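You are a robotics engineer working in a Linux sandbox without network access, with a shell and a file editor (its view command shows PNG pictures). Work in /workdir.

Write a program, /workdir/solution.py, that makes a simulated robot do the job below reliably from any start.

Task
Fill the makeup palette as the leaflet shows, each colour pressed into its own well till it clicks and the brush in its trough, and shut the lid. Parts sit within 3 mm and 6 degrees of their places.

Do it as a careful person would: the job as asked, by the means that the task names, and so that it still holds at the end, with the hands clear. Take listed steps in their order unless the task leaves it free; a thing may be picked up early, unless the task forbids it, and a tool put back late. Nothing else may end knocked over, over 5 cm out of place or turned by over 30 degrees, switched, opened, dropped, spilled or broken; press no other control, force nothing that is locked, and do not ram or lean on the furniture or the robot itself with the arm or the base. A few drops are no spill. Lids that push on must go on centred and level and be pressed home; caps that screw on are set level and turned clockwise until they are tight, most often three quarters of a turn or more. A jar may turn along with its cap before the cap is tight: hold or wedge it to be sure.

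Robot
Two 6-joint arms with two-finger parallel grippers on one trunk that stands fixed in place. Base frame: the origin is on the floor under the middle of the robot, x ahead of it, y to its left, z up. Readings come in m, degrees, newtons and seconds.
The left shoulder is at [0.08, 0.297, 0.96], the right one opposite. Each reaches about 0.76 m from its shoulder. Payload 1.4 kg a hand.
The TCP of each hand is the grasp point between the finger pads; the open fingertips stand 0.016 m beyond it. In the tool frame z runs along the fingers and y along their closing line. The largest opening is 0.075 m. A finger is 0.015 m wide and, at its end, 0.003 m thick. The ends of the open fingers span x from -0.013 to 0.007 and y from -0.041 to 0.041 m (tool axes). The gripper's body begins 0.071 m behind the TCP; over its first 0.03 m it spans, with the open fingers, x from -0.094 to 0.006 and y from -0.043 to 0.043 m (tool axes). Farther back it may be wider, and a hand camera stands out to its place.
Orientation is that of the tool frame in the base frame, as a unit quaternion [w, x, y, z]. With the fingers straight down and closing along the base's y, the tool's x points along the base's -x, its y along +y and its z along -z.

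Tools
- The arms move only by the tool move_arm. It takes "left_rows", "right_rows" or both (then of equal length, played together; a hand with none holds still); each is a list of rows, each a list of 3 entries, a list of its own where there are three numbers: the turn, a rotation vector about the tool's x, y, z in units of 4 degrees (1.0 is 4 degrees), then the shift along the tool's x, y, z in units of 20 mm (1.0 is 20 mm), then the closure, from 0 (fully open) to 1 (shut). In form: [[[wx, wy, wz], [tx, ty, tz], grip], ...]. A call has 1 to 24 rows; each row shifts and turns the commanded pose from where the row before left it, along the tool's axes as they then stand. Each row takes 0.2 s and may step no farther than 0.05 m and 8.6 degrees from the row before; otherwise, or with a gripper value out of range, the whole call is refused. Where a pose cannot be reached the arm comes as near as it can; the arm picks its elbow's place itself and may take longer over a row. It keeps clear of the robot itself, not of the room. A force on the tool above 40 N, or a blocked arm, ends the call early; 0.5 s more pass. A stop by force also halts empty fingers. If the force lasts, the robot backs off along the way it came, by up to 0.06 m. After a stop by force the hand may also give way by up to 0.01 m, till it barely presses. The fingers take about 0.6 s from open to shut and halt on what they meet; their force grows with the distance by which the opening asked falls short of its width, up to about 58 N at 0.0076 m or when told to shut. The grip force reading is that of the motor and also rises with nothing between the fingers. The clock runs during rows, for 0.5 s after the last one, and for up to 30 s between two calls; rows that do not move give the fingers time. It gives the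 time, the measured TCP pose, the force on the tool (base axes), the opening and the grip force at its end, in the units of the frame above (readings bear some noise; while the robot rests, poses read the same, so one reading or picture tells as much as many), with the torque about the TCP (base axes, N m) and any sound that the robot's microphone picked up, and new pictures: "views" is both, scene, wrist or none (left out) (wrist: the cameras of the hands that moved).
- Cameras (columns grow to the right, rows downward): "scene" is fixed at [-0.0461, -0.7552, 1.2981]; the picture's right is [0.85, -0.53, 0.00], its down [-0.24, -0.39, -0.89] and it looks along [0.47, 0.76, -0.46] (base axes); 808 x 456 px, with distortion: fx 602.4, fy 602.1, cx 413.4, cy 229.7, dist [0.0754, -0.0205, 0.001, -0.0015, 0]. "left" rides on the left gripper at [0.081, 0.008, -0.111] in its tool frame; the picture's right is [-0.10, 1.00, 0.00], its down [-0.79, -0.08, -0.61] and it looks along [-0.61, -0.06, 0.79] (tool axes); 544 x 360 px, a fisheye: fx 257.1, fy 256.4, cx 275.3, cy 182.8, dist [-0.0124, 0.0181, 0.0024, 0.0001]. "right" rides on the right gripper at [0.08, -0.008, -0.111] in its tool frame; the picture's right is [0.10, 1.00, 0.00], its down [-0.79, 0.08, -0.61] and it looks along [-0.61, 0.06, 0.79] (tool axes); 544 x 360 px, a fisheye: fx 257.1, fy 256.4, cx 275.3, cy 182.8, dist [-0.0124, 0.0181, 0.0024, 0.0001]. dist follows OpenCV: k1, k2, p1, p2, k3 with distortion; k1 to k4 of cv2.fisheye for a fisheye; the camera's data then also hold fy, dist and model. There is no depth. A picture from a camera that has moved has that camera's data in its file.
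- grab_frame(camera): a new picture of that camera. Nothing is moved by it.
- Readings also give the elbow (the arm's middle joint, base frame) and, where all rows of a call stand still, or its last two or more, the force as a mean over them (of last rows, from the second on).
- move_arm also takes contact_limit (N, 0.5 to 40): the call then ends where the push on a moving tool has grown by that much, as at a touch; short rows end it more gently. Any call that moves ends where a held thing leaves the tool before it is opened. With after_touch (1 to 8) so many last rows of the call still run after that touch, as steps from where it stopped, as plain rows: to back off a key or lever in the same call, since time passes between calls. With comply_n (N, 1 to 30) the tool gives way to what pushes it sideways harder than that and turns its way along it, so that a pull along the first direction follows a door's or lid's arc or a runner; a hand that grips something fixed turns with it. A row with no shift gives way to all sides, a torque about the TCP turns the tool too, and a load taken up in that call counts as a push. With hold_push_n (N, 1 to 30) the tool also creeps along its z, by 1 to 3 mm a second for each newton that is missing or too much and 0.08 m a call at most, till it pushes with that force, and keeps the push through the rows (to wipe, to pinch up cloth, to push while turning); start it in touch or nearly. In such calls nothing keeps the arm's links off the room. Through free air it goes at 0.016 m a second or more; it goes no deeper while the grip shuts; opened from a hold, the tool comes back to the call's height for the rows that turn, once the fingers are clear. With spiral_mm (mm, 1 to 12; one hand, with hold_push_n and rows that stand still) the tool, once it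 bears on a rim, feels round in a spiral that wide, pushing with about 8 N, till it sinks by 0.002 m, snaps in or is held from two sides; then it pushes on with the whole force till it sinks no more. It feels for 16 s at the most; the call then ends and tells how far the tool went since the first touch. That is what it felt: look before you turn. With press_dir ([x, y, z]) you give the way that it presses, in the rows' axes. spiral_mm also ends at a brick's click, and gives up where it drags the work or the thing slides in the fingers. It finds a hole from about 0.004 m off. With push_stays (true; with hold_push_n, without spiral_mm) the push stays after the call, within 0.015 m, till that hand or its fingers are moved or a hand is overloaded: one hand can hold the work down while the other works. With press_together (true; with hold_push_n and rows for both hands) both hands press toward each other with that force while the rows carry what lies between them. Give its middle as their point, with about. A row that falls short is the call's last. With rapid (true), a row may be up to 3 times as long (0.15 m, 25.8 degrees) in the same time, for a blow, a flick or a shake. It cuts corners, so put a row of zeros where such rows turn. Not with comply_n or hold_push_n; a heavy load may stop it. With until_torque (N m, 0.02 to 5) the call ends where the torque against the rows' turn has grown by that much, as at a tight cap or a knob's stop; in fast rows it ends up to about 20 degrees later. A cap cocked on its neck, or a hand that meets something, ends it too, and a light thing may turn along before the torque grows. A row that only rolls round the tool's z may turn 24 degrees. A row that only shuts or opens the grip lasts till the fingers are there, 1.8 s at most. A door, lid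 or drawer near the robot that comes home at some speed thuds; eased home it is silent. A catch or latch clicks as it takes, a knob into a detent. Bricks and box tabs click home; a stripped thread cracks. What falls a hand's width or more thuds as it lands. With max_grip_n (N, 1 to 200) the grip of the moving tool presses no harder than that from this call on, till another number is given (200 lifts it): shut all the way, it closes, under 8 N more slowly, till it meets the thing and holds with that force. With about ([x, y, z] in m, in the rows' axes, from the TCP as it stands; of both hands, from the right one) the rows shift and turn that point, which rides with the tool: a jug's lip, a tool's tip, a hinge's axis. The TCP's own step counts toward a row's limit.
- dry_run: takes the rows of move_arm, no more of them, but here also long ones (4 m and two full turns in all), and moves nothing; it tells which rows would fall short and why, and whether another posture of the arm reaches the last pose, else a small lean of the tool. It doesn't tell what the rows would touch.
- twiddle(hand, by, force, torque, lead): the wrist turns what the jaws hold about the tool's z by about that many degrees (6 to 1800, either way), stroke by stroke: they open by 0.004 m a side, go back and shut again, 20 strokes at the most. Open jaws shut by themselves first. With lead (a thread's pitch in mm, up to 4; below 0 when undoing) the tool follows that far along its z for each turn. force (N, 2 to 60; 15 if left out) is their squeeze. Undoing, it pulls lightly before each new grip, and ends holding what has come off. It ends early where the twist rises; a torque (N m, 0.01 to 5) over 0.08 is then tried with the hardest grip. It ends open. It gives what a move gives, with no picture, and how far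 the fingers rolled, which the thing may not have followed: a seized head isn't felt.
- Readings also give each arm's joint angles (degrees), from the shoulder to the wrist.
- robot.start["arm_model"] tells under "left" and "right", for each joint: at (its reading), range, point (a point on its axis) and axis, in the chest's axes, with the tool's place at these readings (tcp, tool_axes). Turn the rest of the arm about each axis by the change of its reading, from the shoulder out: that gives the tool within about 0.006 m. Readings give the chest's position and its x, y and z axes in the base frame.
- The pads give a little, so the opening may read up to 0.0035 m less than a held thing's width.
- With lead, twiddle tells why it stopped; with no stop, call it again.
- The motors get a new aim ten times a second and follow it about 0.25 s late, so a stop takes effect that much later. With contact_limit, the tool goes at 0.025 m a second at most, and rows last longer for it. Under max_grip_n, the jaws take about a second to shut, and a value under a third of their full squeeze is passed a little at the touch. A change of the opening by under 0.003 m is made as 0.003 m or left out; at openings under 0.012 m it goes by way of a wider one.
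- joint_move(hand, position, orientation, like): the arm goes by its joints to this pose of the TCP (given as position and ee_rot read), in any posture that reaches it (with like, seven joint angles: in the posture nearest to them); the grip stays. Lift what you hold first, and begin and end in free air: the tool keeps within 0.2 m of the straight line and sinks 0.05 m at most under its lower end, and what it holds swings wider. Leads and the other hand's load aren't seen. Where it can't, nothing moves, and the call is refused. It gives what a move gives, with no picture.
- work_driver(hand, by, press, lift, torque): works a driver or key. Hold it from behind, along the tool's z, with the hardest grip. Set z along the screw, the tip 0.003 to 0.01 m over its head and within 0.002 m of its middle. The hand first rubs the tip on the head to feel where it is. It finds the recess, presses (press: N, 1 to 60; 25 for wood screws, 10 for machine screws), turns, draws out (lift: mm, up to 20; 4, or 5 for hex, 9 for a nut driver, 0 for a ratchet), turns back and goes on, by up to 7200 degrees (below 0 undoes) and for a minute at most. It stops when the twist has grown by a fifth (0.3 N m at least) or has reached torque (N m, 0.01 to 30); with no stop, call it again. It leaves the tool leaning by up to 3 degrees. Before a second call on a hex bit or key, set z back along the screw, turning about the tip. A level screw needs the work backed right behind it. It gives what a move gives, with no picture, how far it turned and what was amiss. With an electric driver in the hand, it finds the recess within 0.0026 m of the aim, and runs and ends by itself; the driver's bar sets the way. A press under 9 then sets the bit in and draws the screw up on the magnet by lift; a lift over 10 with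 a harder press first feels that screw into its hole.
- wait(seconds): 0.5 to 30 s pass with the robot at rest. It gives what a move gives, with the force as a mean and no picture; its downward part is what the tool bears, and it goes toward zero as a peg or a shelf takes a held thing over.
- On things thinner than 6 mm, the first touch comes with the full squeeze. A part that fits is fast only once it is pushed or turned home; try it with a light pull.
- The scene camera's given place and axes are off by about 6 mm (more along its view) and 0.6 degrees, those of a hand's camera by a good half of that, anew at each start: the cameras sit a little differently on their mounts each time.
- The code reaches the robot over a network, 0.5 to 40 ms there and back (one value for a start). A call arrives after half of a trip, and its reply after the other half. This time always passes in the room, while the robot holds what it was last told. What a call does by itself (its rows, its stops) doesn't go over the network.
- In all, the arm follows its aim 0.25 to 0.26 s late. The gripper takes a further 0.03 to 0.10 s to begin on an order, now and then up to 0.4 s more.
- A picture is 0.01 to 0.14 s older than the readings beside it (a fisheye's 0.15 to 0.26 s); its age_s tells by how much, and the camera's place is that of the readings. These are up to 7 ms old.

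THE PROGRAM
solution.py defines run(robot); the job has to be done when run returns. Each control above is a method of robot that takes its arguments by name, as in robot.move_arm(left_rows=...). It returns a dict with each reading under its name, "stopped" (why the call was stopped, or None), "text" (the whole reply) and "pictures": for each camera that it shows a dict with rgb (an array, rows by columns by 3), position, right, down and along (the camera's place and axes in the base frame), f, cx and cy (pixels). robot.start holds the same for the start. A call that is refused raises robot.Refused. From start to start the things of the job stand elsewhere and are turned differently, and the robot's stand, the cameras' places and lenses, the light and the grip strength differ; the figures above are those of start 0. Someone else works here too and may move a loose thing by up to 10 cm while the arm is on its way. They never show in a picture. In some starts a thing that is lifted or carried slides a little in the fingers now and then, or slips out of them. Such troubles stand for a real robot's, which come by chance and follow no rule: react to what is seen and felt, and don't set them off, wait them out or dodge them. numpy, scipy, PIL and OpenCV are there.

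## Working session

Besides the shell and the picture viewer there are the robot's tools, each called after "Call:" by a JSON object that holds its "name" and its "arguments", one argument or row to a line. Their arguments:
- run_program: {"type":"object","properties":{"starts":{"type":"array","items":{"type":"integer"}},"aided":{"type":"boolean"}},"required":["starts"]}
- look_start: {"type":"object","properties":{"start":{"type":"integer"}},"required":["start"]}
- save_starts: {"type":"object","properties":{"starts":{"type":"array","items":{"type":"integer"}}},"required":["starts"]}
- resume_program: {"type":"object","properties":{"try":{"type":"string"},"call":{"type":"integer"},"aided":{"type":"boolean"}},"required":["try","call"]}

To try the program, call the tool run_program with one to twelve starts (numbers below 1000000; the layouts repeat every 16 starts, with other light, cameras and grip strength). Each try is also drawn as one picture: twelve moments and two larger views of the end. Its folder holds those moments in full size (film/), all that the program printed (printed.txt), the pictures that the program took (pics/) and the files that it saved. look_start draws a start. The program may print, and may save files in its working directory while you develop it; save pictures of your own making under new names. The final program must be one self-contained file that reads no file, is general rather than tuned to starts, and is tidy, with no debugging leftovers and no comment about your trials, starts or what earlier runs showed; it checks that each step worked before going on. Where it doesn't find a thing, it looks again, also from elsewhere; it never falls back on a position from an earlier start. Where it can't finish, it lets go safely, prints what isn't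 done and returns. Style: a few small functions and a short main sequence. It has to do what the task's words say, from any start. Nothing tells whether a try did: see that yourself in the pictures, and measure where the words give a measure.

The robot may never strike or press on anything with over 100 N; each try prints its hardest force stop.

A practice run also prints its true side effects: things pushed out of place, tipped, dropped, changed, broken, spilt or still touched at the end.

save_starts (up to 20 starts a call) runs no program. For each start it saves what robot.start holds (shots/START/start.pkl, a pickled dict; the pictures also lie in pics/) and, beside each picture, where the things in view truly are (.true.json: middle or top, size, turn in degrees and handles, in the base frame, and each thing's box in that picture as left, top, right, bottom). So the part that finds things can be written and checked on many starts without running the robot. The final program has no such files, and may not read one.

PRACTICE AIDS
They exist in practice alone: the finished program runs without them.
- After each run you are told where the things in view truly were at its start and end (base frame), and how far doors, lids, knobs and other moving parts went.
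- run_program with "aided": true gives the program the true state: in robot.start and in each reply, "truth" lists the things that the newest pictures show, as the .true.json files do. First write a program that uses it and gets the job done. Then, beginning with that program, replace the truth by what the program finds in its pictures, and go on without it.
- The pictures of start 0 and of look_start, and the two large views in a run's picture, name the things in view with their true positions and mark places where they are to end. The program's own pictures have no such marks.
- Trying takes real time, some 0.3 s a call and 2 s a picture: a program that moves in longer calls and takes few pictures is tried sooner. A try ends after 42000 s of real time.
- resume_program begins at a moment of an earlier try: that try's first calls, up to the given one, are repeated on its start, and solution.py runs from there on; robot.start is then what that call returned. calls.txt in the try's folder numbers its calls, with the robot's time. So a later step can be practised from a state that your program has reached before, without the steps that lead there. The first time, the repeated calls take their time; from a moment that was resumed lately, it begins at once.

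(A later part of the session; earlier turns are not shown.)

Call:
{"name": "run_program", "arguments": {
  "starts": [343,341,344,346,348,349,350,351,339,338]
}}

```text
start 343: the program ran to its end; ended at 1010 s after 756 calls; force stops 1, the hardest at 40 N; side effects: none; picture: runs/045_start343/film.png
truly, at the start (base frame, m): makeup palette middle [0.578, -0.129, 0.746], turned -93.0 degrees; palette brush middle [0.493, -0.335, 0.746], turned -162.0 degrees; eye shadow pan middle [0.451, 0.215, 0.746], turned -31.0 degrees; eye shadow pan middle [0.464, -0.119, 0.746], turned 171.0 degrees; eye shadow pan middle [0.572, 0.15, 0.746], turned 142.0 degrees; eye shadow pan middle [0.534, 0.236, 0.746], turned -37.0 degrees; eye shadow pan middle [0.429, -0.173, 0.746], turned -83.0 degrees; eye shadow pan middle [0.409, -0.273, 0.746], turned -73.0 degrees; eye shadow pan middle [0.514, 0.09, 0.746], turned 68.0 degrees; eye shadow pan middle [0.45, -0.03, 0.746], turned -51.0 degrees; blush pan middle [0.417, -0.429, 0.746], turned -132.0 degrees; blush pan middle [0.717, -0.373, 0.746], turned 126.0 degrees; blush pan middle [0.462, -0.264, 0.746], turned -169.0 degrees; blush pan middle [0.615, -0.323, 0.746], turned -11.0 degrees
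truly, at the end (base frame, m): makeup palette middle [0.533, -0.154, 0.746], turned -52.0 degrees; palette brush middle [0.59, -0.229, 0.752], turned 38.0 degrees; eye shadow pan middle [0.511, -0.054, 0.753], turned -52.0 degrees; eye shadow pan middle [0.539, -0.09, 0.753], turned -142.0 degrees; eye shadow pan middle [0.568, -0.126, 0.753], turned -142.0 degrees; eye shadow pan middle [0.597, -0.162, 0.753], turned -142.0 degrees; eye shadow pan middle [0.476, -0.081, 0.753], turned -52.0 degrees; eye shadow pan middle [0.505, -0.117, 0.753], turned -52.0 degrees; eye shadow pan middle [0.534, -0.153, 0.753], turned 38.0 degrees; eye shadow pan middle [0.562, -0.189, 0.753], turned -51.0 degrees; blush pan middle [0.441, -0.109, 0.752], turned -99.0 degrees; blush pan middle [0.47, -0.145, 0.752], turned 163.0 degrees; blush pan middle [0.498, -0.181, 0.752], turned -154.0 degrees; blush pan middle [0.527, -0.217, 0.752], turned 27.0 degrees; door lever middle [0.239, 0.472, 1.021], turned to -0.0 degrees (shut 0.0, open 40.0); door middle [-0.05, 0.472, 0.999], turned to 0.0 degrees (shut 0.0, open 100.0)
truly, parts that move: door lever turns from 0 (shut) to 40 (open) degrees: -0 at the start, -0 to -0 on the way, -0 at the end; door turns from 0 (shut) to 100 (open) degrees: 0 at the start, 0 to 0 on the way, 0 at the end; palette lid turns from 0 (shut) to 118 (open) degrees: 118 at the start, -0 to 118 on the way, -0 at the end
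Trouble: the grip has missed
Trouble: the thing has moved
Trouble: stopped in row 2 (right hand): the force on the tool passed its limit at 40 N (the readings are from after the stop); the commanded pose is now the measured one
The palette is filled and shut.

start 341: the program ran to its end; ended at 1439 s after 1011 calls; force stops 0; side effects: none; picture: runs/045_start341/film.png
truly, at the start (base frame, m): makeup palette middle [0.638, -0.053, 0.746], turned 71.0 degrees; palette brush middle [0.676, -0.26, 0.746], turned -151.0 degrees; eye shadow pan middle [0.518, 0.138, 0.746], turned -134.0 degrees; eye shadow pan middle [0.49, 0.279, 0.746], turned -163.0 degrees; eye shadow pan middle [0.622, 0.38, 0.746], turned 137.0 degrees; eye shadow pan middle [0.448, 0.123, 0.746], turned -91.0 degrees; eye shadow pan middle [0.567, 0.258, 0.746], turned -109.0 degrees; eye shadow pan middle [0.521, 0.443, 0.746], turned -137.0 degrees; eye shadow pan middle [0.437, 0.366, 0.746], turned -155.0 degrees; eye shadow pan middle [0.573, 0.313, 0.746], turned -87.0 degrees; blush pan middle [0.464, 0.035, 0.746], turned -19.0 degrees; blush pan middle [0.411, -0.157, 0.746], turned 63.0 degrees; blush pan middle [0.539, -0.354, 0.746], turned -25.0 degrees; blush pan middle [0.483, -0.268, 0.746], turned 171.0 degrees; palette lid middle [0.525, -0.015, 0.814], turned to 118.0 degrees (shut 0.0, open 118.0)
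truly, at the end (base frame, m): makeup palette middle [0.525, -0.079, 0.746], turned -35.0 degrees; palette brush middle [0.604, -0.132, 0.752], turned 55.0 degrees; eye shadow pan middle [0.476, 0.01, 0.753], turned -126.0 degrees; eye shadow pan middle [0.513, -0.016, 0.753], turned -125.0 degrees; eye shadow pan middle [0.551, -0.043, 0.753], turned 55.0 degrees; eye shadow pan middle [0.589, -0.069, 0.753], turned -125.0 degrees; eye shadow pan middle [0.45, -0.026, 0.753], turned 145.0 degrees; eye shadow pan middle [0.488, -0.052, 0.753], turned 145.0 degrees; eye shadow pan middle [0.526, -0.079, 0.753], turned 145.0 degrees; eye shadow pan middle [0.563, -0.105, 0.753], turned -125.0 degrees; blush pan middle [0.425, -0.063, 0.752], turned -26.0 degrees; blush pan middle [0.462, -0.089, 0.752], turned 143.0 degrees; blush pan middle [0.5, -0.115, 0.752], turned 31.0 degrees; blush pan middle [0.538, -0.142, 0.752], turned -179.0 degrees; door lever middle [0.239, 0.622, 1.021], turned to -0.0 degrees (shut 0.0, open 40.0); palette lid middle [0.525, -0.08, 0.762], turned to -0.0 degrees (shut 0.0, open 118.0)
truly, parts that move: palette lid turns from 0 (shut) to 118 (open) degrees: 118 at the start, -0 to 118 on the way, -0 at the end; door lever turns from 0 (shut) to 40 (open) degrees: -0 at the start, -0 to -0 on the way, -0 at the end; door turns from 0 (shut) to 100 (open) degrees: 0 at the start, 0 to 0 on the way, 0 at the end
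Trouble: the fingers are at the wrong height
The palette is filled and shut.

start 344: the program ran to its end; ended at 996 s after 720 calls; force stops 0; side effects: none; picture: runs/045_start344/film.png
truly, at the start (base frame, m): makeup palette middle [0.522, -0.077, 0.746], turned -91.0 degrees; palette brush middle [0.641, -0.265, 0.746], turned -5.0 degrees; eye shadow pan middle [0.553, 0.258, 0.746], turned 148.0 degrees; eye shadow pan middle [0.463, 0.147, 0.746], turned 84.0 degrees; eye shadow pan middle [0.401, 0.134, 0.746], turned 43.0 degrees; eye shadow pan middle [0.473, 0.213, 0.746], turned -143.0 degrees; eye shadow pan middle [0.373, -0.119, 0.746], turned 26.0 degrees; eye shadow pan middle [0.484, 0.096, 0.746], turned 80.0 degrees; eye shadow pan middle [0.398, 0.251, 0.746], turned -25.0 degrees; eye shadow pan middle [0.571, 0.33, 0.746], turned 99.0 degrees; blush pan middle [0.45, -0.258, 0.746], turned 26.0 degrees; blush pan middle [0.414, -0.439, 0.746], turned -21.0 degrees; blush pan middle [0.504, -0.359, 0.746], turned -12.0 degrees; blush pan middle [0.349, -0.229, 0.746], turned 54.0 degrees; palette lid middle [0.641, -0.08, 0.814], turned to 118.0 degrees (shut 0.0, open 118.0); door lever middle [0.189, 0.522, 1.021], turned to -0.0 degrees (shut 0.0, open 40.0)
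truly, at the end (base frame, m): makeup palette middle [0.468, -0.033, 0.746], turned -113.0 degrees; palette brush middle [0.429, -0.118, 0.752], turned -23.0 degrees; eye shadow pan middle [0.545, 0.034, 0.753], turned 67.0 degrees; eye shadow pan middle [0.527, -0.008, 0.753], turned 157.0 degrees; eye shadow pan middle [0.509, -0.051, 0.753], turned -23.0 degrees; eye shadow pan middle [0.491, -0.093, 0.753], turned 67.0 degrees; eye shadow pan middle [0.505, 0.051, 0.753], turned 67.0 degrees; eye shadow pan middle [0.487, 0.009, 0.753], turned 157.0 degrees; eye shadow pan middle [0.468, -0.033, 0.753], turned -113.0 degrees; eye shadow pan middle [0.45, -0.076, 0.753], turned -23.0 degrees; blush pan middle [0.464, 0.069, 0.752], turned 81.0 degrees; blush pan middle [0.445, 0.027, 0.752], turned -21.0 degrees; blush pan middle [0.427, -0.015, 0.752], turned -35.0 degrees; blush pan middle [0.409, -0.058, 0.752], turned 33.0 degrees; door lever middle [0.189, 0.522, 1.021], turned to -0.0 degrees (shut 0.0, open 40.0); door middle [-0.1, 0.522, 0.999], turned to 0.0 degrees (shut 0.0, open 100.0)
truly, parts that move: palette lid turns from 0 (shut) to 118 (open) degrees: 118 at the start, -0 to 118 on the way, -0 at the end; door lever turns from 0 (shut) to 40 (open) degrees: -0 at the start, -0 to -0 on the way, -0 at the end; door turns from 0 (shut) to 100 (open) degrees: 0 at the start, 0 to 0 on the way, 0 at the end
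Trouble: the palette has moved
Trouble: the thing has moved
The palette is filled and shut.

start 346: the program ran to its end; ended at 957 s after 667 calls; force stops 0; side effects: none; picture: runs/045_start346/film.png
truly, at the start (base frame, m): makeup palette middle [0.393, -0.142, 0.746], turned 176.0 degrees; palette brush middle [0.405, -0.362, 0.746], turned -61.0 degrees; eye shadow pan middle [0.316, 0.024, 0.746], turned 147.0 degrees; eye shadow pan middle [0.276, 0.236, 0.746], turned 145.0 degrees; eye shadow pan middle [0.358, 0.134, 0.746], turned -73.0 degrees; eye shadow pan middle [0.293, 0.113, 0.746], turned 120.0 degrees; eye shadow pan middle [0.443, -0.021, 0.746], turned -51.0 degrees; eye shadow pan middle [0.45, 0.178, 0.746], turned -91.0 degrees; eye shadow pan middle [0.206, 0.041, 0.746], turned -62.0 degrees; eye shadow pan middle [0.296, 0.308, 0.746], turned -10.0 degrees; blush pan middle [0.252, -0.424, 0.746], turned 50.0 degrees; blush pan middle [0.42, -0.27, 0.746], turned 67.0 degrees; blush pan middle [0.221, -0.166, 0.746], turned -6.0 degrees; blush pan middle [0.25, -0.291, 0.746], turned 132.0 degrees; palette lid middle [0.385, -0.261, 0.814], turned to 118.0 degrees (shut 0.0, open 118.0); palette leaflet middle [0.584, 0.255, 0.873], turned -90.0 degrees
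truly, at the end (base frame, m): makeup palette middle [0.408, -0.073, 0.746], turned 173.0 degrees; palette brush middle [0.315, -0.06, 0.752], turned -96.0 degrees; eye shadow pan middle [0.495, -0.128, 0.753], turned 83.0 degrees; eye shadow pan middle [0.449, -0.123, 0.753], turned -97.0 degrees; eye shadow pan middle [0.403, -0.118, 0.753], turned 174.0 degrees; eye shadow pan middle [0.358, -0.112, 0.753], turned 84.0 degrees; eye shadow pan middle [0.5, -0.084, 0.753], turned -97.0 degrees; eye shadow pan middle [0.454, -0.079, 0.753], turned -97.0 degrees; eye shadow pan middle [0.408, -0.074, 0.753], turned -96.0 degrees; eye shadow pan middle [0.363, -0.069, 0.753], turned 173.0 degrees; blush pan middle [0.505, -0.04, 0.752], turned -44.0 degrees; blush pan middle [0.459, -0.034, 0.752], turned -44.0 degrees; blush pan middle [0.414, -0.029, 0.752], turned 146.0 degrees; blush pan middle [0.368, -0.024, 0.752], turned 176.0 degrees; door lever middle [0.039, 0.522, 1.021], turned to -0.0 degrees (shut 0.0, open 40.0); palette leaflet middle [0.584, 0.255, 0.873], turned -90.0 degrees
truly, parts that move: palette lid turns from 0 (shut) to 118 (open) degrees: 118 at the start, -0 to 118 on the way, -0 at the end; door lever turns from 0 (shut) to 40 (open) degrees: -0 at the start, -0 to -0 on the way, -0 at the end
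The palette is filled and shut.

start 348: the program ran to its end; ended at 1085 s after 761 calls; force stops 0; side effects: none; picture: runs/045_start348/film.png
truly, at the start (base frame, m): makeup palette middle [0.474, -0.029, 0.746], turned -92.0 degrees; palette brush middle [0.614, -0.213, 0.746], turned -161.0 degrees; eye shadow pan middle [0.591, 0.081, 0.746], turned -28.0 degrees; eye shadow pan middle [0.557, 0.181, 0.746], turned -52.0 degrees; eye shadow pan middle [0.416, 0.226, 0.746], turned -21.0 degrees; eye shadow pan middle [0.345, 0.064, 0.746], turned -43.0 degrees; eye shadow pan middle [0.379, 0.168, 0.746], turned -148.0 degrees; eye shadow pan middle [0.478, 0.201, 0.746], turned 90.0 degrees; eye shadow pan middle [0.588, 0.274, 0.746], turned 163.0 degrees; eye shadow pan middle [0.44, 0.347, 0.746], turned -42.0 degrees; blush pan middle [0.663, -0.078, 0.746], turned 13.0 degrees; blush pan middle [0.593, -0.34, 0.746], turned 71.0 degrees; blush pan middle [0.485, -0.228, 0.746], turned -91.0 degrees; blush pan middle [0.365, -0.239, 0.746], turned 46.0 degrees; palette lid middle [0.593, -0.034, 0.814], turned to 118.0 degrees (shut 0.0, open 118.0); door lever middle [0.189, 0.572, 1.021], turned to -0.0 degrees (shut 0.0, open 40.0)
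truly, at the end (base frame, m): makeup palette middle [0.436, 0.02, 0.746], turned -51.0 degrees; palette brush middle [0.496, -0.051, 0.752], turned 39.0 degrees; eye shadow pan middle [0.413, 0.12, 0.753], turned 39.0 degrees; eye shadow pan middle [0.442, 0.084, 0.753], turned -142.0 degrees; eye shadow pan middle [0.471, 0.049, 0.753], turned 129.0 degrees; eye shadow pan middle [0.5, 0.013, 0.753], turned -51.0 degrees; eye shadow pan middle [0.379, 0.093, 0.753], turned -141.0 degrees; eye shadow pan middle [0.408, 0.057, 0.753], turned 39.0 degrees; eye shadow pan middle [0.437, 0.021, 0.753], turned 129.0 degrees; eye shadow pan middle [0.465, -0.015, 0.753], turned -51.0 degrees; blush pan middle [0.344, 0.065, 0.752], turned 28.0 degrees; blush pan middle [0.373, 0.029, 0.752], turned 110.0 degrees; blush pan middle [0.401, -0.007, 0.752], turned -58.0 degrees; blush pan middle [0.43, -0.043, 0.752], turned 85.0 degrees; palette lid middle [0.435, 0.02, 0.762], turned to -0.0 degrees (shut 0.0, open 118.0); door middle [-0.1, 0.572, 0.999], turned to 0.0 degrees (shut 0.0, open 100.0)
truly, parts that move: palette lid turns from 0 (shut) to 118 (open) degrees: 118 at the start, -0 to 118 on the way, -0 at the end; door lever turns from 0 (shut) to 40 (open) degrees: -0 at the start, -0 to -0 on the way, -0 at the end; door turns from 0 (shut) to 100 (open) degrees: 0 at the start, 0 to 0 on the way, 0 at the end
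Trouble: the grip has missed
Trouble: the thing has moved
The palette is filled and shut.

start 349: the program ran to its end; ended at 1556 s after 1085 calls; force stops 0; side effects: none; picture: runs/045_start349/film.png
truly, at the start (base frame, m): makeup palette middle [0.589, -0.081, 0.746], turned -161.0 degrees; palette brush middle [0.529, -0.248, 0.746], turned -171.0 degrees; eye shadow pan middle [0.45, 0.28, 0.746], turned 117.0 degrees; eye shadow pan middle [0.491, 0.112, 0.746], turned -80.0 degrees; eye shadow pan middle [0.578, 0.309, 0.746], turned -150.0 degrees; eye shadow pan middle [0.524, 0.24, 0.746], turned -1.0 degrees; eye shadow pan middle [0.483, 0.378, 0.746], turned -38.0 degrees; eye shadow pan middle [0.379, 0.151, 0.746], turned 85.0 degrees; eye shadow pan middle [0.58, 0.158, 0.746], turned -12.0 degrees; eye shadow pan middle [0.366, 0.29, 0.746], turned -163.0 degrees; blush pan middle [0.479, -0.325, 0.746], turned 4.0 degrees; blush pan middle [0.579, 0.105, 0.746], turned -51.0 degrees; blush pan middle [0.389, -0.301, 0.746], turned -113.0 degrees; blush pan middle [0.332, 0.0, 0.746], turned 118.0 degrees; door lever middle [0.189, 0.572, 1.021], turned to -0.0 degrees (shut 0.0, open 40.0); palette lid middle [0.628, -0.194, 0.814], turned to 118.0 degrees (shut 0.0, open 118.0)
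truly, at the end (base frame, m): makeup palette middle [0.453, -0.004, 0.746], turned -168.0 degrees; palette brush middle [0.361, -0.022, 0.752], turned -78.0 degrees; eye shadow pan middle [0.552, -0.029, 0.753], turned 102.0 degrees; eye shadow pan middle [0.507, -0.038, 0.753], turned -78.0 degrees; eye shadow pan middle [0.462, -0.048, 0.753], turned 102.0 degrees; eye shadow pan middle [0.417, -0.058, 0.753], turned -77.0 degrees; eye shadow pan middle [0.543, 0.014, 0.753], turned -78.0 degrees; eye shadow pan middle [0.498, 0.005, 0.753], turned 12.0 degrees; eye shadow pan middle [0.453, -0.005, 0.753], turned -79.0 degrees; eye shadow pan middle [0.408, -0.015, 0.753], turned -167.0 degrees; blush pan middle [0.534, 0.058, 0.752], turned 103.0 degrees; blush pan middle [0.489, 0.049, 0.752], turned -151.0 degrees; blush pan middle [0.444, 0.039, 0.752], turned -75.0 degrees; blush pan middle [0.399, 0.03, 0.752], turned 90.0 degrees; door lever middle [0.189, 0.572, 1.021], turned to -0.0 degrees (shut 0.0, open 40.0); palette lid middle [0.453, -0.003, 0.762], turned to -0.0 degrees (shut 0.0, open 118.0)
truly, parts that move: door lever turns from 0 (shut) to 40 (open) degrees: -0 at the start, -0 to -0 on the way, -0 at the end; palette lid turns from 0 (shut) to 118 (open) degrees: 118 at the start, -0 to 118 on the way, -0 at the end; door turns from 0 (shut) to 100 (open) degrees: 0 at the start, 0 to 0 on the way, 0 at the end
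Trouble: the thing has moved
Trouble: a thing doesn't sit right in its well
Trouble: a thing doesn't sit right in its well
The palette is filled and shut.

start 350: the program ran to its end; ended at 1114 s after 815 calls; force stops 0; side effects: none; picture: runs/045_start350/film.png
truly, at the start (base frame, m): makeup palette middle [0.595, -0.169, 0.746], turned -148.0 degrees; palette brush middle [0.366, -0.345, 0.746], turned 91.0 degrees; eye shadow pan middle [0.525, 0.069, 0.746], turned -136.0 degrees; eye shadow pan middle [0.434, 0.335, 0.746], turned 59.0 degrees; eye shadow pan middle [0.56, 0.204, 0.746], turned -110.0 degrees; eye shadow pan middle [0.47, -0.002, 0.746], turned 13.0 degrees; eye shadow pan middle [0.384, -0.069, 0.746], turned 43.0 degrees; eye shadow pan middle [0.399, 0.138, 0.746], turned 70.0 degrees; eye shadow pan middle [0.373, -0.005, 0.746], turned 50.0 degrees; eye shadow pan middle [0.367, 0.063, 0.746], turned -77.0 degrees; blush pan middle [0.544, -0.35, 0.746], turned 133.0 degrees; blush pan middle [0.349, -0.17, 0.746], turned 32.0 degrees; blush pan middle [0.411, -0.225, 0.746], turned 15.0 degrees; blush pan middle [0.443, -0.344, 0.746], turned 155.0 degrees; palette lid middle [0.658, -0.27, 0.814], turned to 118.0 degrees (shut 0.0, open 118.0); door lever middle [0.189, 0.522, 1.021], turned to -0.0 degrees (shut 0.0, open 40.0)
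truly, at the end (base frame, m): makeup palette middle [0.5, -0.256, 0.746], turned -141.0 degrees; palette brush middle [0.426, -0.313, 0.752], turned -51.0 degrees; eye shadow pan middle [0.6, -0.233, 0.753], turned 129.0 degrees; eye shadow pan middle [0.564, -0.262, 0.753], turned -141.0 degrees; eye shadow pan middle [0.528, -0.291, 0.753], turned 130.0 degrees; eye shadow pan middle [0.493, -0.32, 0.753], turned -51.0 degrees; eye shadow pan middle [0.572, -0.199, 0.753], turned 129.0 degrees; eye shadow pan middle [0.536, -0.228, 0.753], turned -51.0 degrees; eye shadow pan middle [0.501, -0.257, 0.753], turned -51.0 degrees; eye shadow pan middle [0.465, -0.286, 0.753], turned -141.0 degrees; blush pan middle [0.544, -0.164, 0.752], turned -120.0 degrees; blush pan middle [0.508, -0.193, 0.752], turned -16.0 degrees; blush pan middle [0.472, -0.222, 0.752], turned -18.0 degrees; blush pan middle [0.436, -0.251, 0.752], turned 107.0 degrees; door lever middle [0.189, 0.522, 1.021], turned to -0.0 degrees (shut 0.0, open 40.0); palette lid middle [0.499, -0.255, 0.762], turned to -0.0 degrees (shut 0.0, open 118.0)
truly, parts that move: palette lid turns from 0 (shut) to 118 (open) degrees: 118 at the start, -0 to 118 on the way, -0 at the end; door lever turns from 0 (shut) to 40 (open) degrees: -0 at the start, -0 to -0 on the way, -0 at the end; door turns from 0 (shut) to 100 (open) degrees: 0 at the start, 0 to 0 on the way, 0 at the end
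The palette is filled and shut.

start 351: the program ran to its end; ended at 1171 s after 828 calls; force stops 0; side effects: none; picture: runs/045_start351/film.png
truly, at the start (base frame, m): makeup palette middle [0.578, 0.026, 0.746], turned 179.0 degrees; palette brush middle [0.489, -0.173, 0.746], turned -60.0 degrees; eye shadow pan middle [0.37, 0.063, 0.746], turned 0.0 degrees; eye shadow pan middle [0.309, 0.098, 0.746], turned 25.0 degrees; eye shadow pan middle [0.448, 0.392, 0.746], turned -95.0 degrees; eye shadow pan middle [0.366, 0.19, 0.746], turned 119.0 degrees; eye shadow pan middle [0.483, 0.287, 0.746], turned 145.0 degrees; eye shadow pan middle [0.419, 0.032, 0.746], turned -5.0 degrees; eye shadow pan middle [0.393, 0.254, 0.746], turned -5.0 degrees; eye shadow pan middle [0.486, 0.157, 0.746], turned -45.0 degrees; blush pan middle [0.676, -0.099, 0.746], turned -140.0 degrees; blush pan middle [0.317, -0.121, 0.746], turned -145.0 degrees; blush pan middle [0.32, -0.331, 0.746], turned 87.0 degrees; blush pan middle [0.312, 0.036, 0.746], turned 170.0 degrees; palette lid middle [0.576, -0.093, 0.814], turned to 118.0 degrees (shut 0.0, open 118.0); palette leaflet middle [0.652, 0.34, 0.873], turned -84.0 degrees
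truly, at the end (base frame, m): makeup palette middle [0.423, -0.008, 0.746], turned -131.0 degrees; palette brush middle [0.359, -0.078, 0.752], turned -42.0 degrees; eye shadow pan middle [0.518, 0.031, 0.753], turned -42.0 degrees; eye shadow pan middle [0.487, -0.004, 0.753], turned -132.0 degrees; eye shadow pan middle [0.457, -0.038, 0.753], turned -131.0 degrees; eye shadow pan middle [0.426, -0.072, 0.753], turned 48.0 degrees; eye shadow pan middle [0.485, 0.06, 0.753], turned 48.0 degrees; eye shadow pan middle [0.454, 0.026, 0.753], turned -42.0 degrees; eye shadow pan middle [0.424, -0.009, 0.753], turned -41.0 degrees; eye shadow pan middle [0.393, -0.043, 0.753], turned -131.0 degrees; blush pan middle [0.451, 0.09, 0.752], turned 133.0 degrees; blush pan middle [0.42, 0.055, 0.752], turned -164.0 degrees; blush pan middle [0.39, 0.021, 0.752], turned 43.0 degrees; blush pan middle [0.359, -0.013, 0.752], turned 12.0 degrees; door lever middle [0.139, 0.622, 1.021], turned to -0.0 degrees (shut 0.0, open 40.0); palette lid middle [0.422, -0.008, 0.762], turned to -0.0 degrees (shut 0.0, open 118.0)
truly, parts that move: palette lid turns from 0 (shut) to 118 (open) degrees: 118 at the start, -0 to 118 on the way, -0 at the end; door lever turns from 0 (shut) to 40 (open) degrees: -0 at the start, -0 to -0 on the way, -0 at the end
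Trouble: the thing has moved
Trouble: the palette has moved
Trouble: the fingers are at the wrong height
The palette is filled and shut.

start 339: the program ran to its end; ended at 927 s after 695 calls; force stops 0; side effects: none; picture: runs/045_start339/film.png
truly, at the start (base frame, m): makeup palette middle [0.471, -0.118, 0.746], turned 170.0 degrees; palette brush middle [0.384, -0.299, 0.746], turned -77.0 degrees; eye shadow pan middle [0.327, 0.009, 0.746], turned 91.0 degrees; eye shadow pan middle [0.269, 0.14, 0.746], turned 69.0 degrees; eye shadow pan middle [0.506, 0.009, 0.746], turned -55.0 degrees; eye shadow pan middle [0.434, 0.03, 0.746], turned 16.0 degrees; eye shadow pan middle [0.446, 0.099, 0.746], turned -102.0 degrees; eye shadow pan middle [0.393, 0.141, 0.746], turned -167.0 degrees; eye shadow pan middle [0.402, 0.25, 0.746], turned -29.0 degrees; eye shadow pan middle [0.263, 0.27, 0.746], turned -29.0 degrees; blush pan middle [0.271, 0.01, 0.746], turned 35.0 degrees; blush pan middle [0.298, -0.08, 0.746], turned -109.0 degrees; blush pan middle [0.274, -0.16, 0.746], turned -63.0 degrees; blush pan middle [0.309, -0.339, 0.746], turned -9.0 degrees; palette lid middle [0.451, -0.235, 0.814], turned to 118.0 degrees (shut 0.0, open 118.0); palette leaflet middle [0.63, 0.305, 0.873], turned -89.0 degrees
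truly, at the end (base frame, m): makeup palette middle [0.428, -0.003, 0.746], turned 158.0 degrees; palette brush middle [0.341, 0.034, 0.752], turned -112.0 degrees; eye shadow pan middle [0.497, -0.079, 0.753], turned 67.0 degrees; eye shadow pan middle [0.454, -0.062, 0.753], turned -22.0 degrees; eye shadow pan middle [0.411, -0.044, 0.753], turned -112.0 degrees; eye shadow pan middle [0.369, -0.027, 0.753], turned -22.0 degrees; eye shadow pan middle [0.513, -0.038, 0.753], turned 158.0 degrees; eye shadow pan middle [0.47, -0.021, 0.753], turned 158.0 degrees; eye shadow pan middle [0.428, -0.004, 0.753], turned -112.0 degrees; eye shadow pan middle [0.385, 0.014, 0.753], turned -112.0 degrees; blush pan middle [0.53, 0.004, 0.752], turned -36.0 degrees; blush pan middle [0.487, 0.021, 0.752], turned -84.0 degrees; blush pan middle [0.444, 0.038, 0.752], turned 142.0 degrees; blush pan middle [0.402, 0.055, 0.752], turned -10.0 degrees; palette leaflet middle [0.63, 0.305, 0.873], turned -89.0 degrees; palette lid middle [0.428, -0.002, 0.762], turned to -0.0 degrees (shut 0.0, open 118.0)
truly, parts that move: palette lid turns from 0 (shut) to 118 (open) degrees: 118 at the start, -0 to 118 on the way, -0 at the end; door lever turns from 0 (shut) to 40 (open) degrees: -0 at the start, -0 to -0 on the way, -0 at the end
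Trouble: the thing doesn't go into its well
The palette is filled and shut.

start 338: the program ran to its end; ended at 872 s after 642 calls; force stops 0; side effects: none; picture: runs/045_start338/film.png
truly, at the start (base frame, m): makeup palette middle [0.489, -0.01, 0.746], turned -87.0 degrees; palette brush middle [0.517, -0.229, 0.746], turned 0.0 degrees; eye shadow pan middle [0.371, 0.145, 0.746], turned -110.0 degrees; eye shadow pan middle [0.448, 0.364, 0.746], turned 83.0 degrees; eye shadow pan middle [0.401, 0.275, 0.746], turned -14.0 degrees; eye shadow pan middle [0.31, 0.322, 0.746], turned -109.0 degrees; eye shadow pan middle [0.372, -0.087, 0.746], turned 104.0 degrees; eye shadow pan middle [0.346, 0.217, 0.746], turned 142.0 degrees; eye shadow pan middle [0.456, 0.212, 0.746], turned 163.0 degrees; eye shadow pan middle [0.296, 0.158, 0.746], turned -144.0 degrees; blush pan middle [0.384, -0.211, 0.746], turned 3.0 degrees; blush pan middle [0.427, -0.267, 0.746], turned -96.0 degrees; blush pan middle [0.312, -0.141, 0.746], turned 90.0 degrees; blush pan middle [0.376, 0.046, 0.746], turned 1.0 degrees; palette lid middle [0.608, -0.005, 0.814], turned to 118.0 degrees (shut 0.0, open 118.0); palette leaflet middle [0.644, 0.346, 0.873], turned -88.0 degrees
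truly, at the end (base frame, m): makeup palette middle [0.428, -0.031, 0.746], turned -71.0 degrees; palette brush middle [0.457, -0.121, 0.752], turned 19.0 degrees; eye shadow pan middle [0.44, 0.071, 0.753], turned 19.0 degrees; eye shadow pan middle [0.455, 0.027, 0.753], turned 19.0 degrees; eye shadow pan middle [0.47, -0.016, 0.753], turned -71.0 degrees; eye shadow pan middle [0.486, -0.06, 0.753], turned -161.0 degrees; eye shadow pan middle [0.399, 0.056, 0.753], turned 108.0 degrees; eye shadow pan middle [0.414, 0.013, 0.753], turned 108.0 degrees; eye shadow pan middle [0.429, -0.031, 0.753], turned 109.0 degrees; eye shadow pan middle [0.444, -0.074, 0.753], turned -71.0 degrees; blush pan middle [0.356, 0.041, 0.752], turned -45.0 degrees; blush pan middle [0.371, -0.002, 0.752], turned -80.0 degrees; blush pan middle [0.386, -0.045, 0.752], turned 64.0 degrees; blush pan middle [0.402, -0.089, 0.752], turned -12.0 degrees; door lever middle [0.139, 0.622, 1.021], turned to -0.0 degrees (shut 0.0, open 40.0); palette lid middle [0.427, -0.031, 0.762], turned to -0.0 degrees (shut 0.0, open 118.0)
truly, parts that move: palette lid turns from 0 (shut) to 118 (open) degrees: 118 at the start, -0 to 118 on the way, -0 at the end; door lever turns from 0 (shut) to 40 (open) degrees: -0 at the start, -0 to -0 on the way, -0 at the end
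Trouble: the grip has missed
Trouble: the thing has moved
Trouble: the fingers are at the wrong height
The palette is filled and shut.
```

View /workdir/runs/045_start349/film.png

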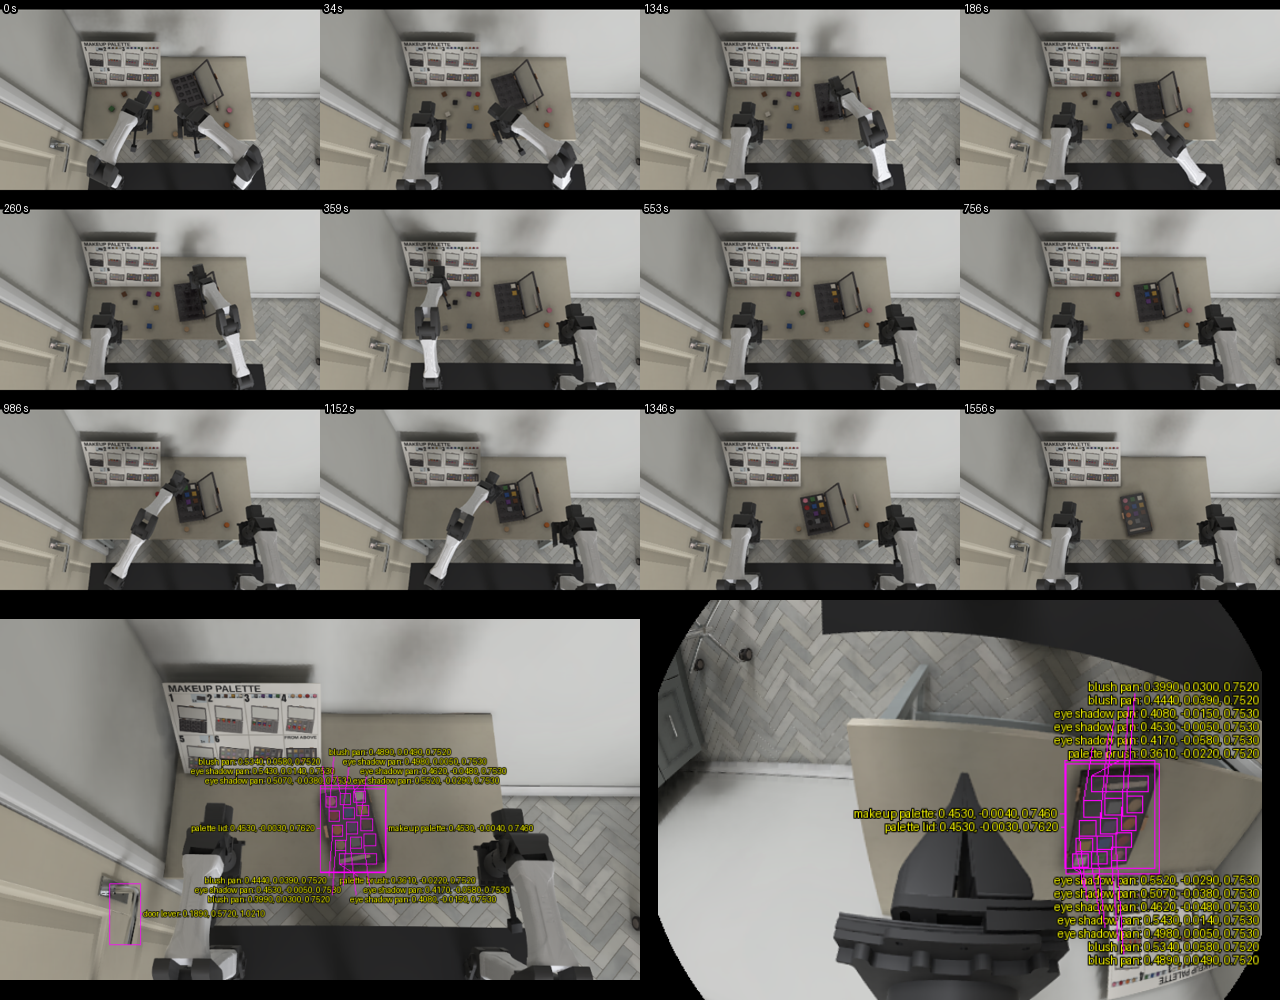

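View /workdir/runs/045_start343/film.png

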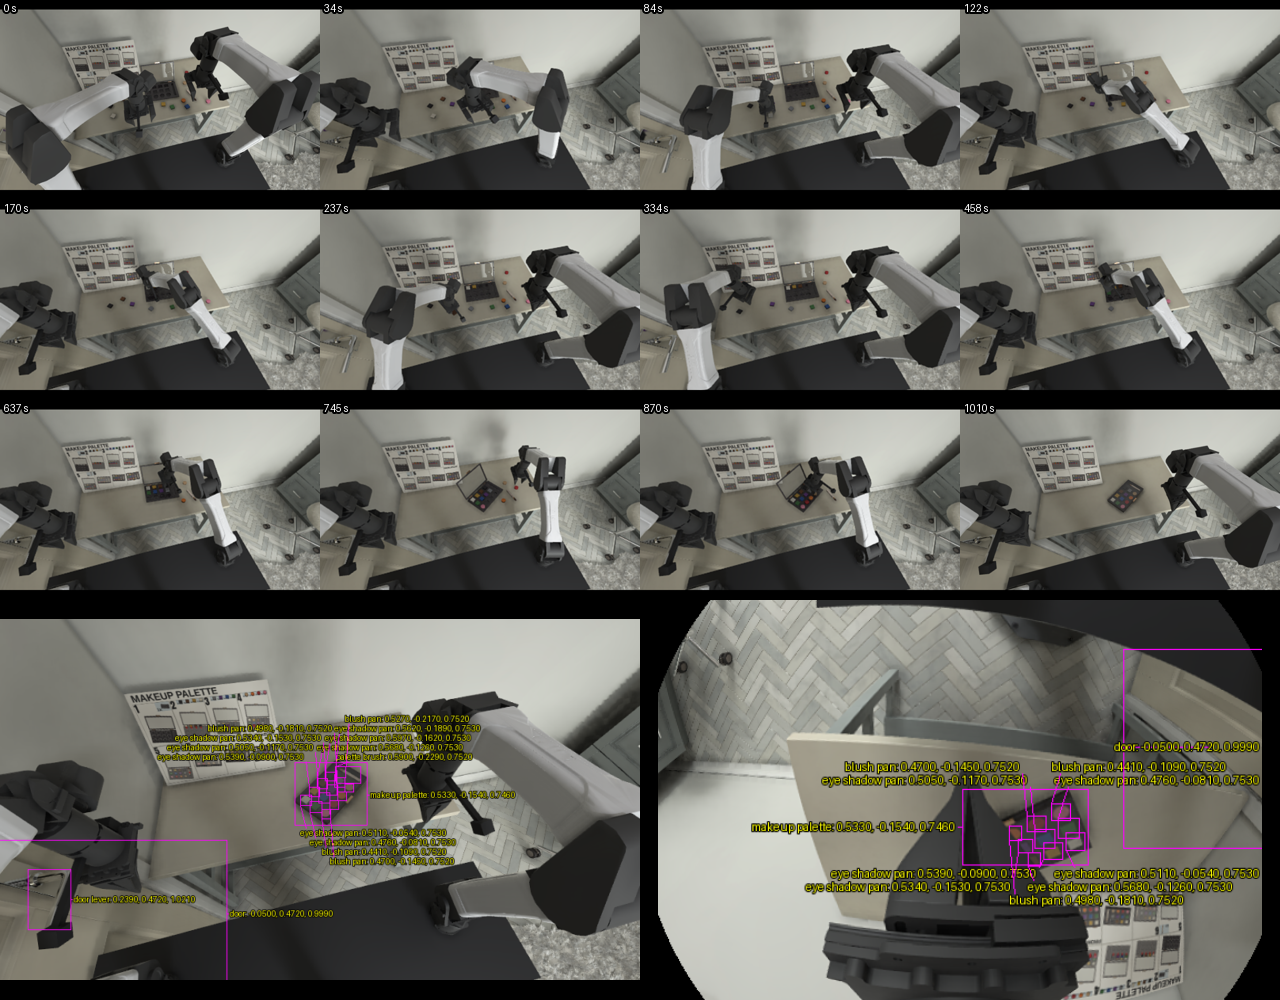

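```bash
cd /workdir; md5sum solution.py old/final_045.py runs/045_start343/solution.py; grep -nE "^import|^from" solution.py; grep -nEi "open\(|pickle|truth|imread|imwrite|np\.load|debug|todo|trial|start [0-9]|run ?0[0-9]" solution.py; grep -n "print(" solution.py; grep -n joint_move runs/045_start343/calls.txt; tail -n 1 runs/045_start343/calls.txt; cat runs/045_start*/printed.txt | cut -c1-60 | sort | uniq -c
```

```text
e1c6aac3a654b0fe8d3e8ac6dee6b015  solution.py
e1c6aac3a654b0fe8d3e8ac6dee6b015  old/final_045.py
e1c6aac3a654b0fe8d3e8ac6dee6b015  runs/045_start343/solution.py
2:import itertools
4:import cv2
5:import numpy as np
6:from scipy.optimize import linear_sum_assignment
7:from scipy.sparse.csgraph import dijkstra
8:from scipy.spatial.transform import Rotation
1104:    todo = [k for k, thing in enumerate(scene.things) if not thing.seated]
1105:    total, later = 0.3 * len(todo) * lid_in_front(palette), 0.5 if len(todo) > LAST_STEPS else 1.5
1106:    for k in todo:
1107:        thing, weight = scene.things[k], 3 if k == todo[0] else later
1108:        if total < limit and (k == todo[0] or k in (3, 4, 8, 11, 12)):
1111:            total += (3 if k == todo[0] else 0.5) * min(taking_cost(scene, thing, palette), HOPELESS)
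2219:        print("Trouble:", trouble)
2234:    print("Not done: " + ", ".join(undone) if undone else "The palette is filled and shut.")
755:755 1006.7 s joint_move
756 1009.7 s move_arm
     10 The palette is filled and shut.
      2 Trouble: a thing doesn't sit right in its well
      1 Trouble: stopped in row 2 (right hand): the force on the too
      3 Trouble: the fingers are at the wrong height
      3 Trouble: the grip has missed
      2 Trouble: the palette has moved
      1 Trouble: the thing doesn't go into its well
      6 Trouble: the thing has moved
```

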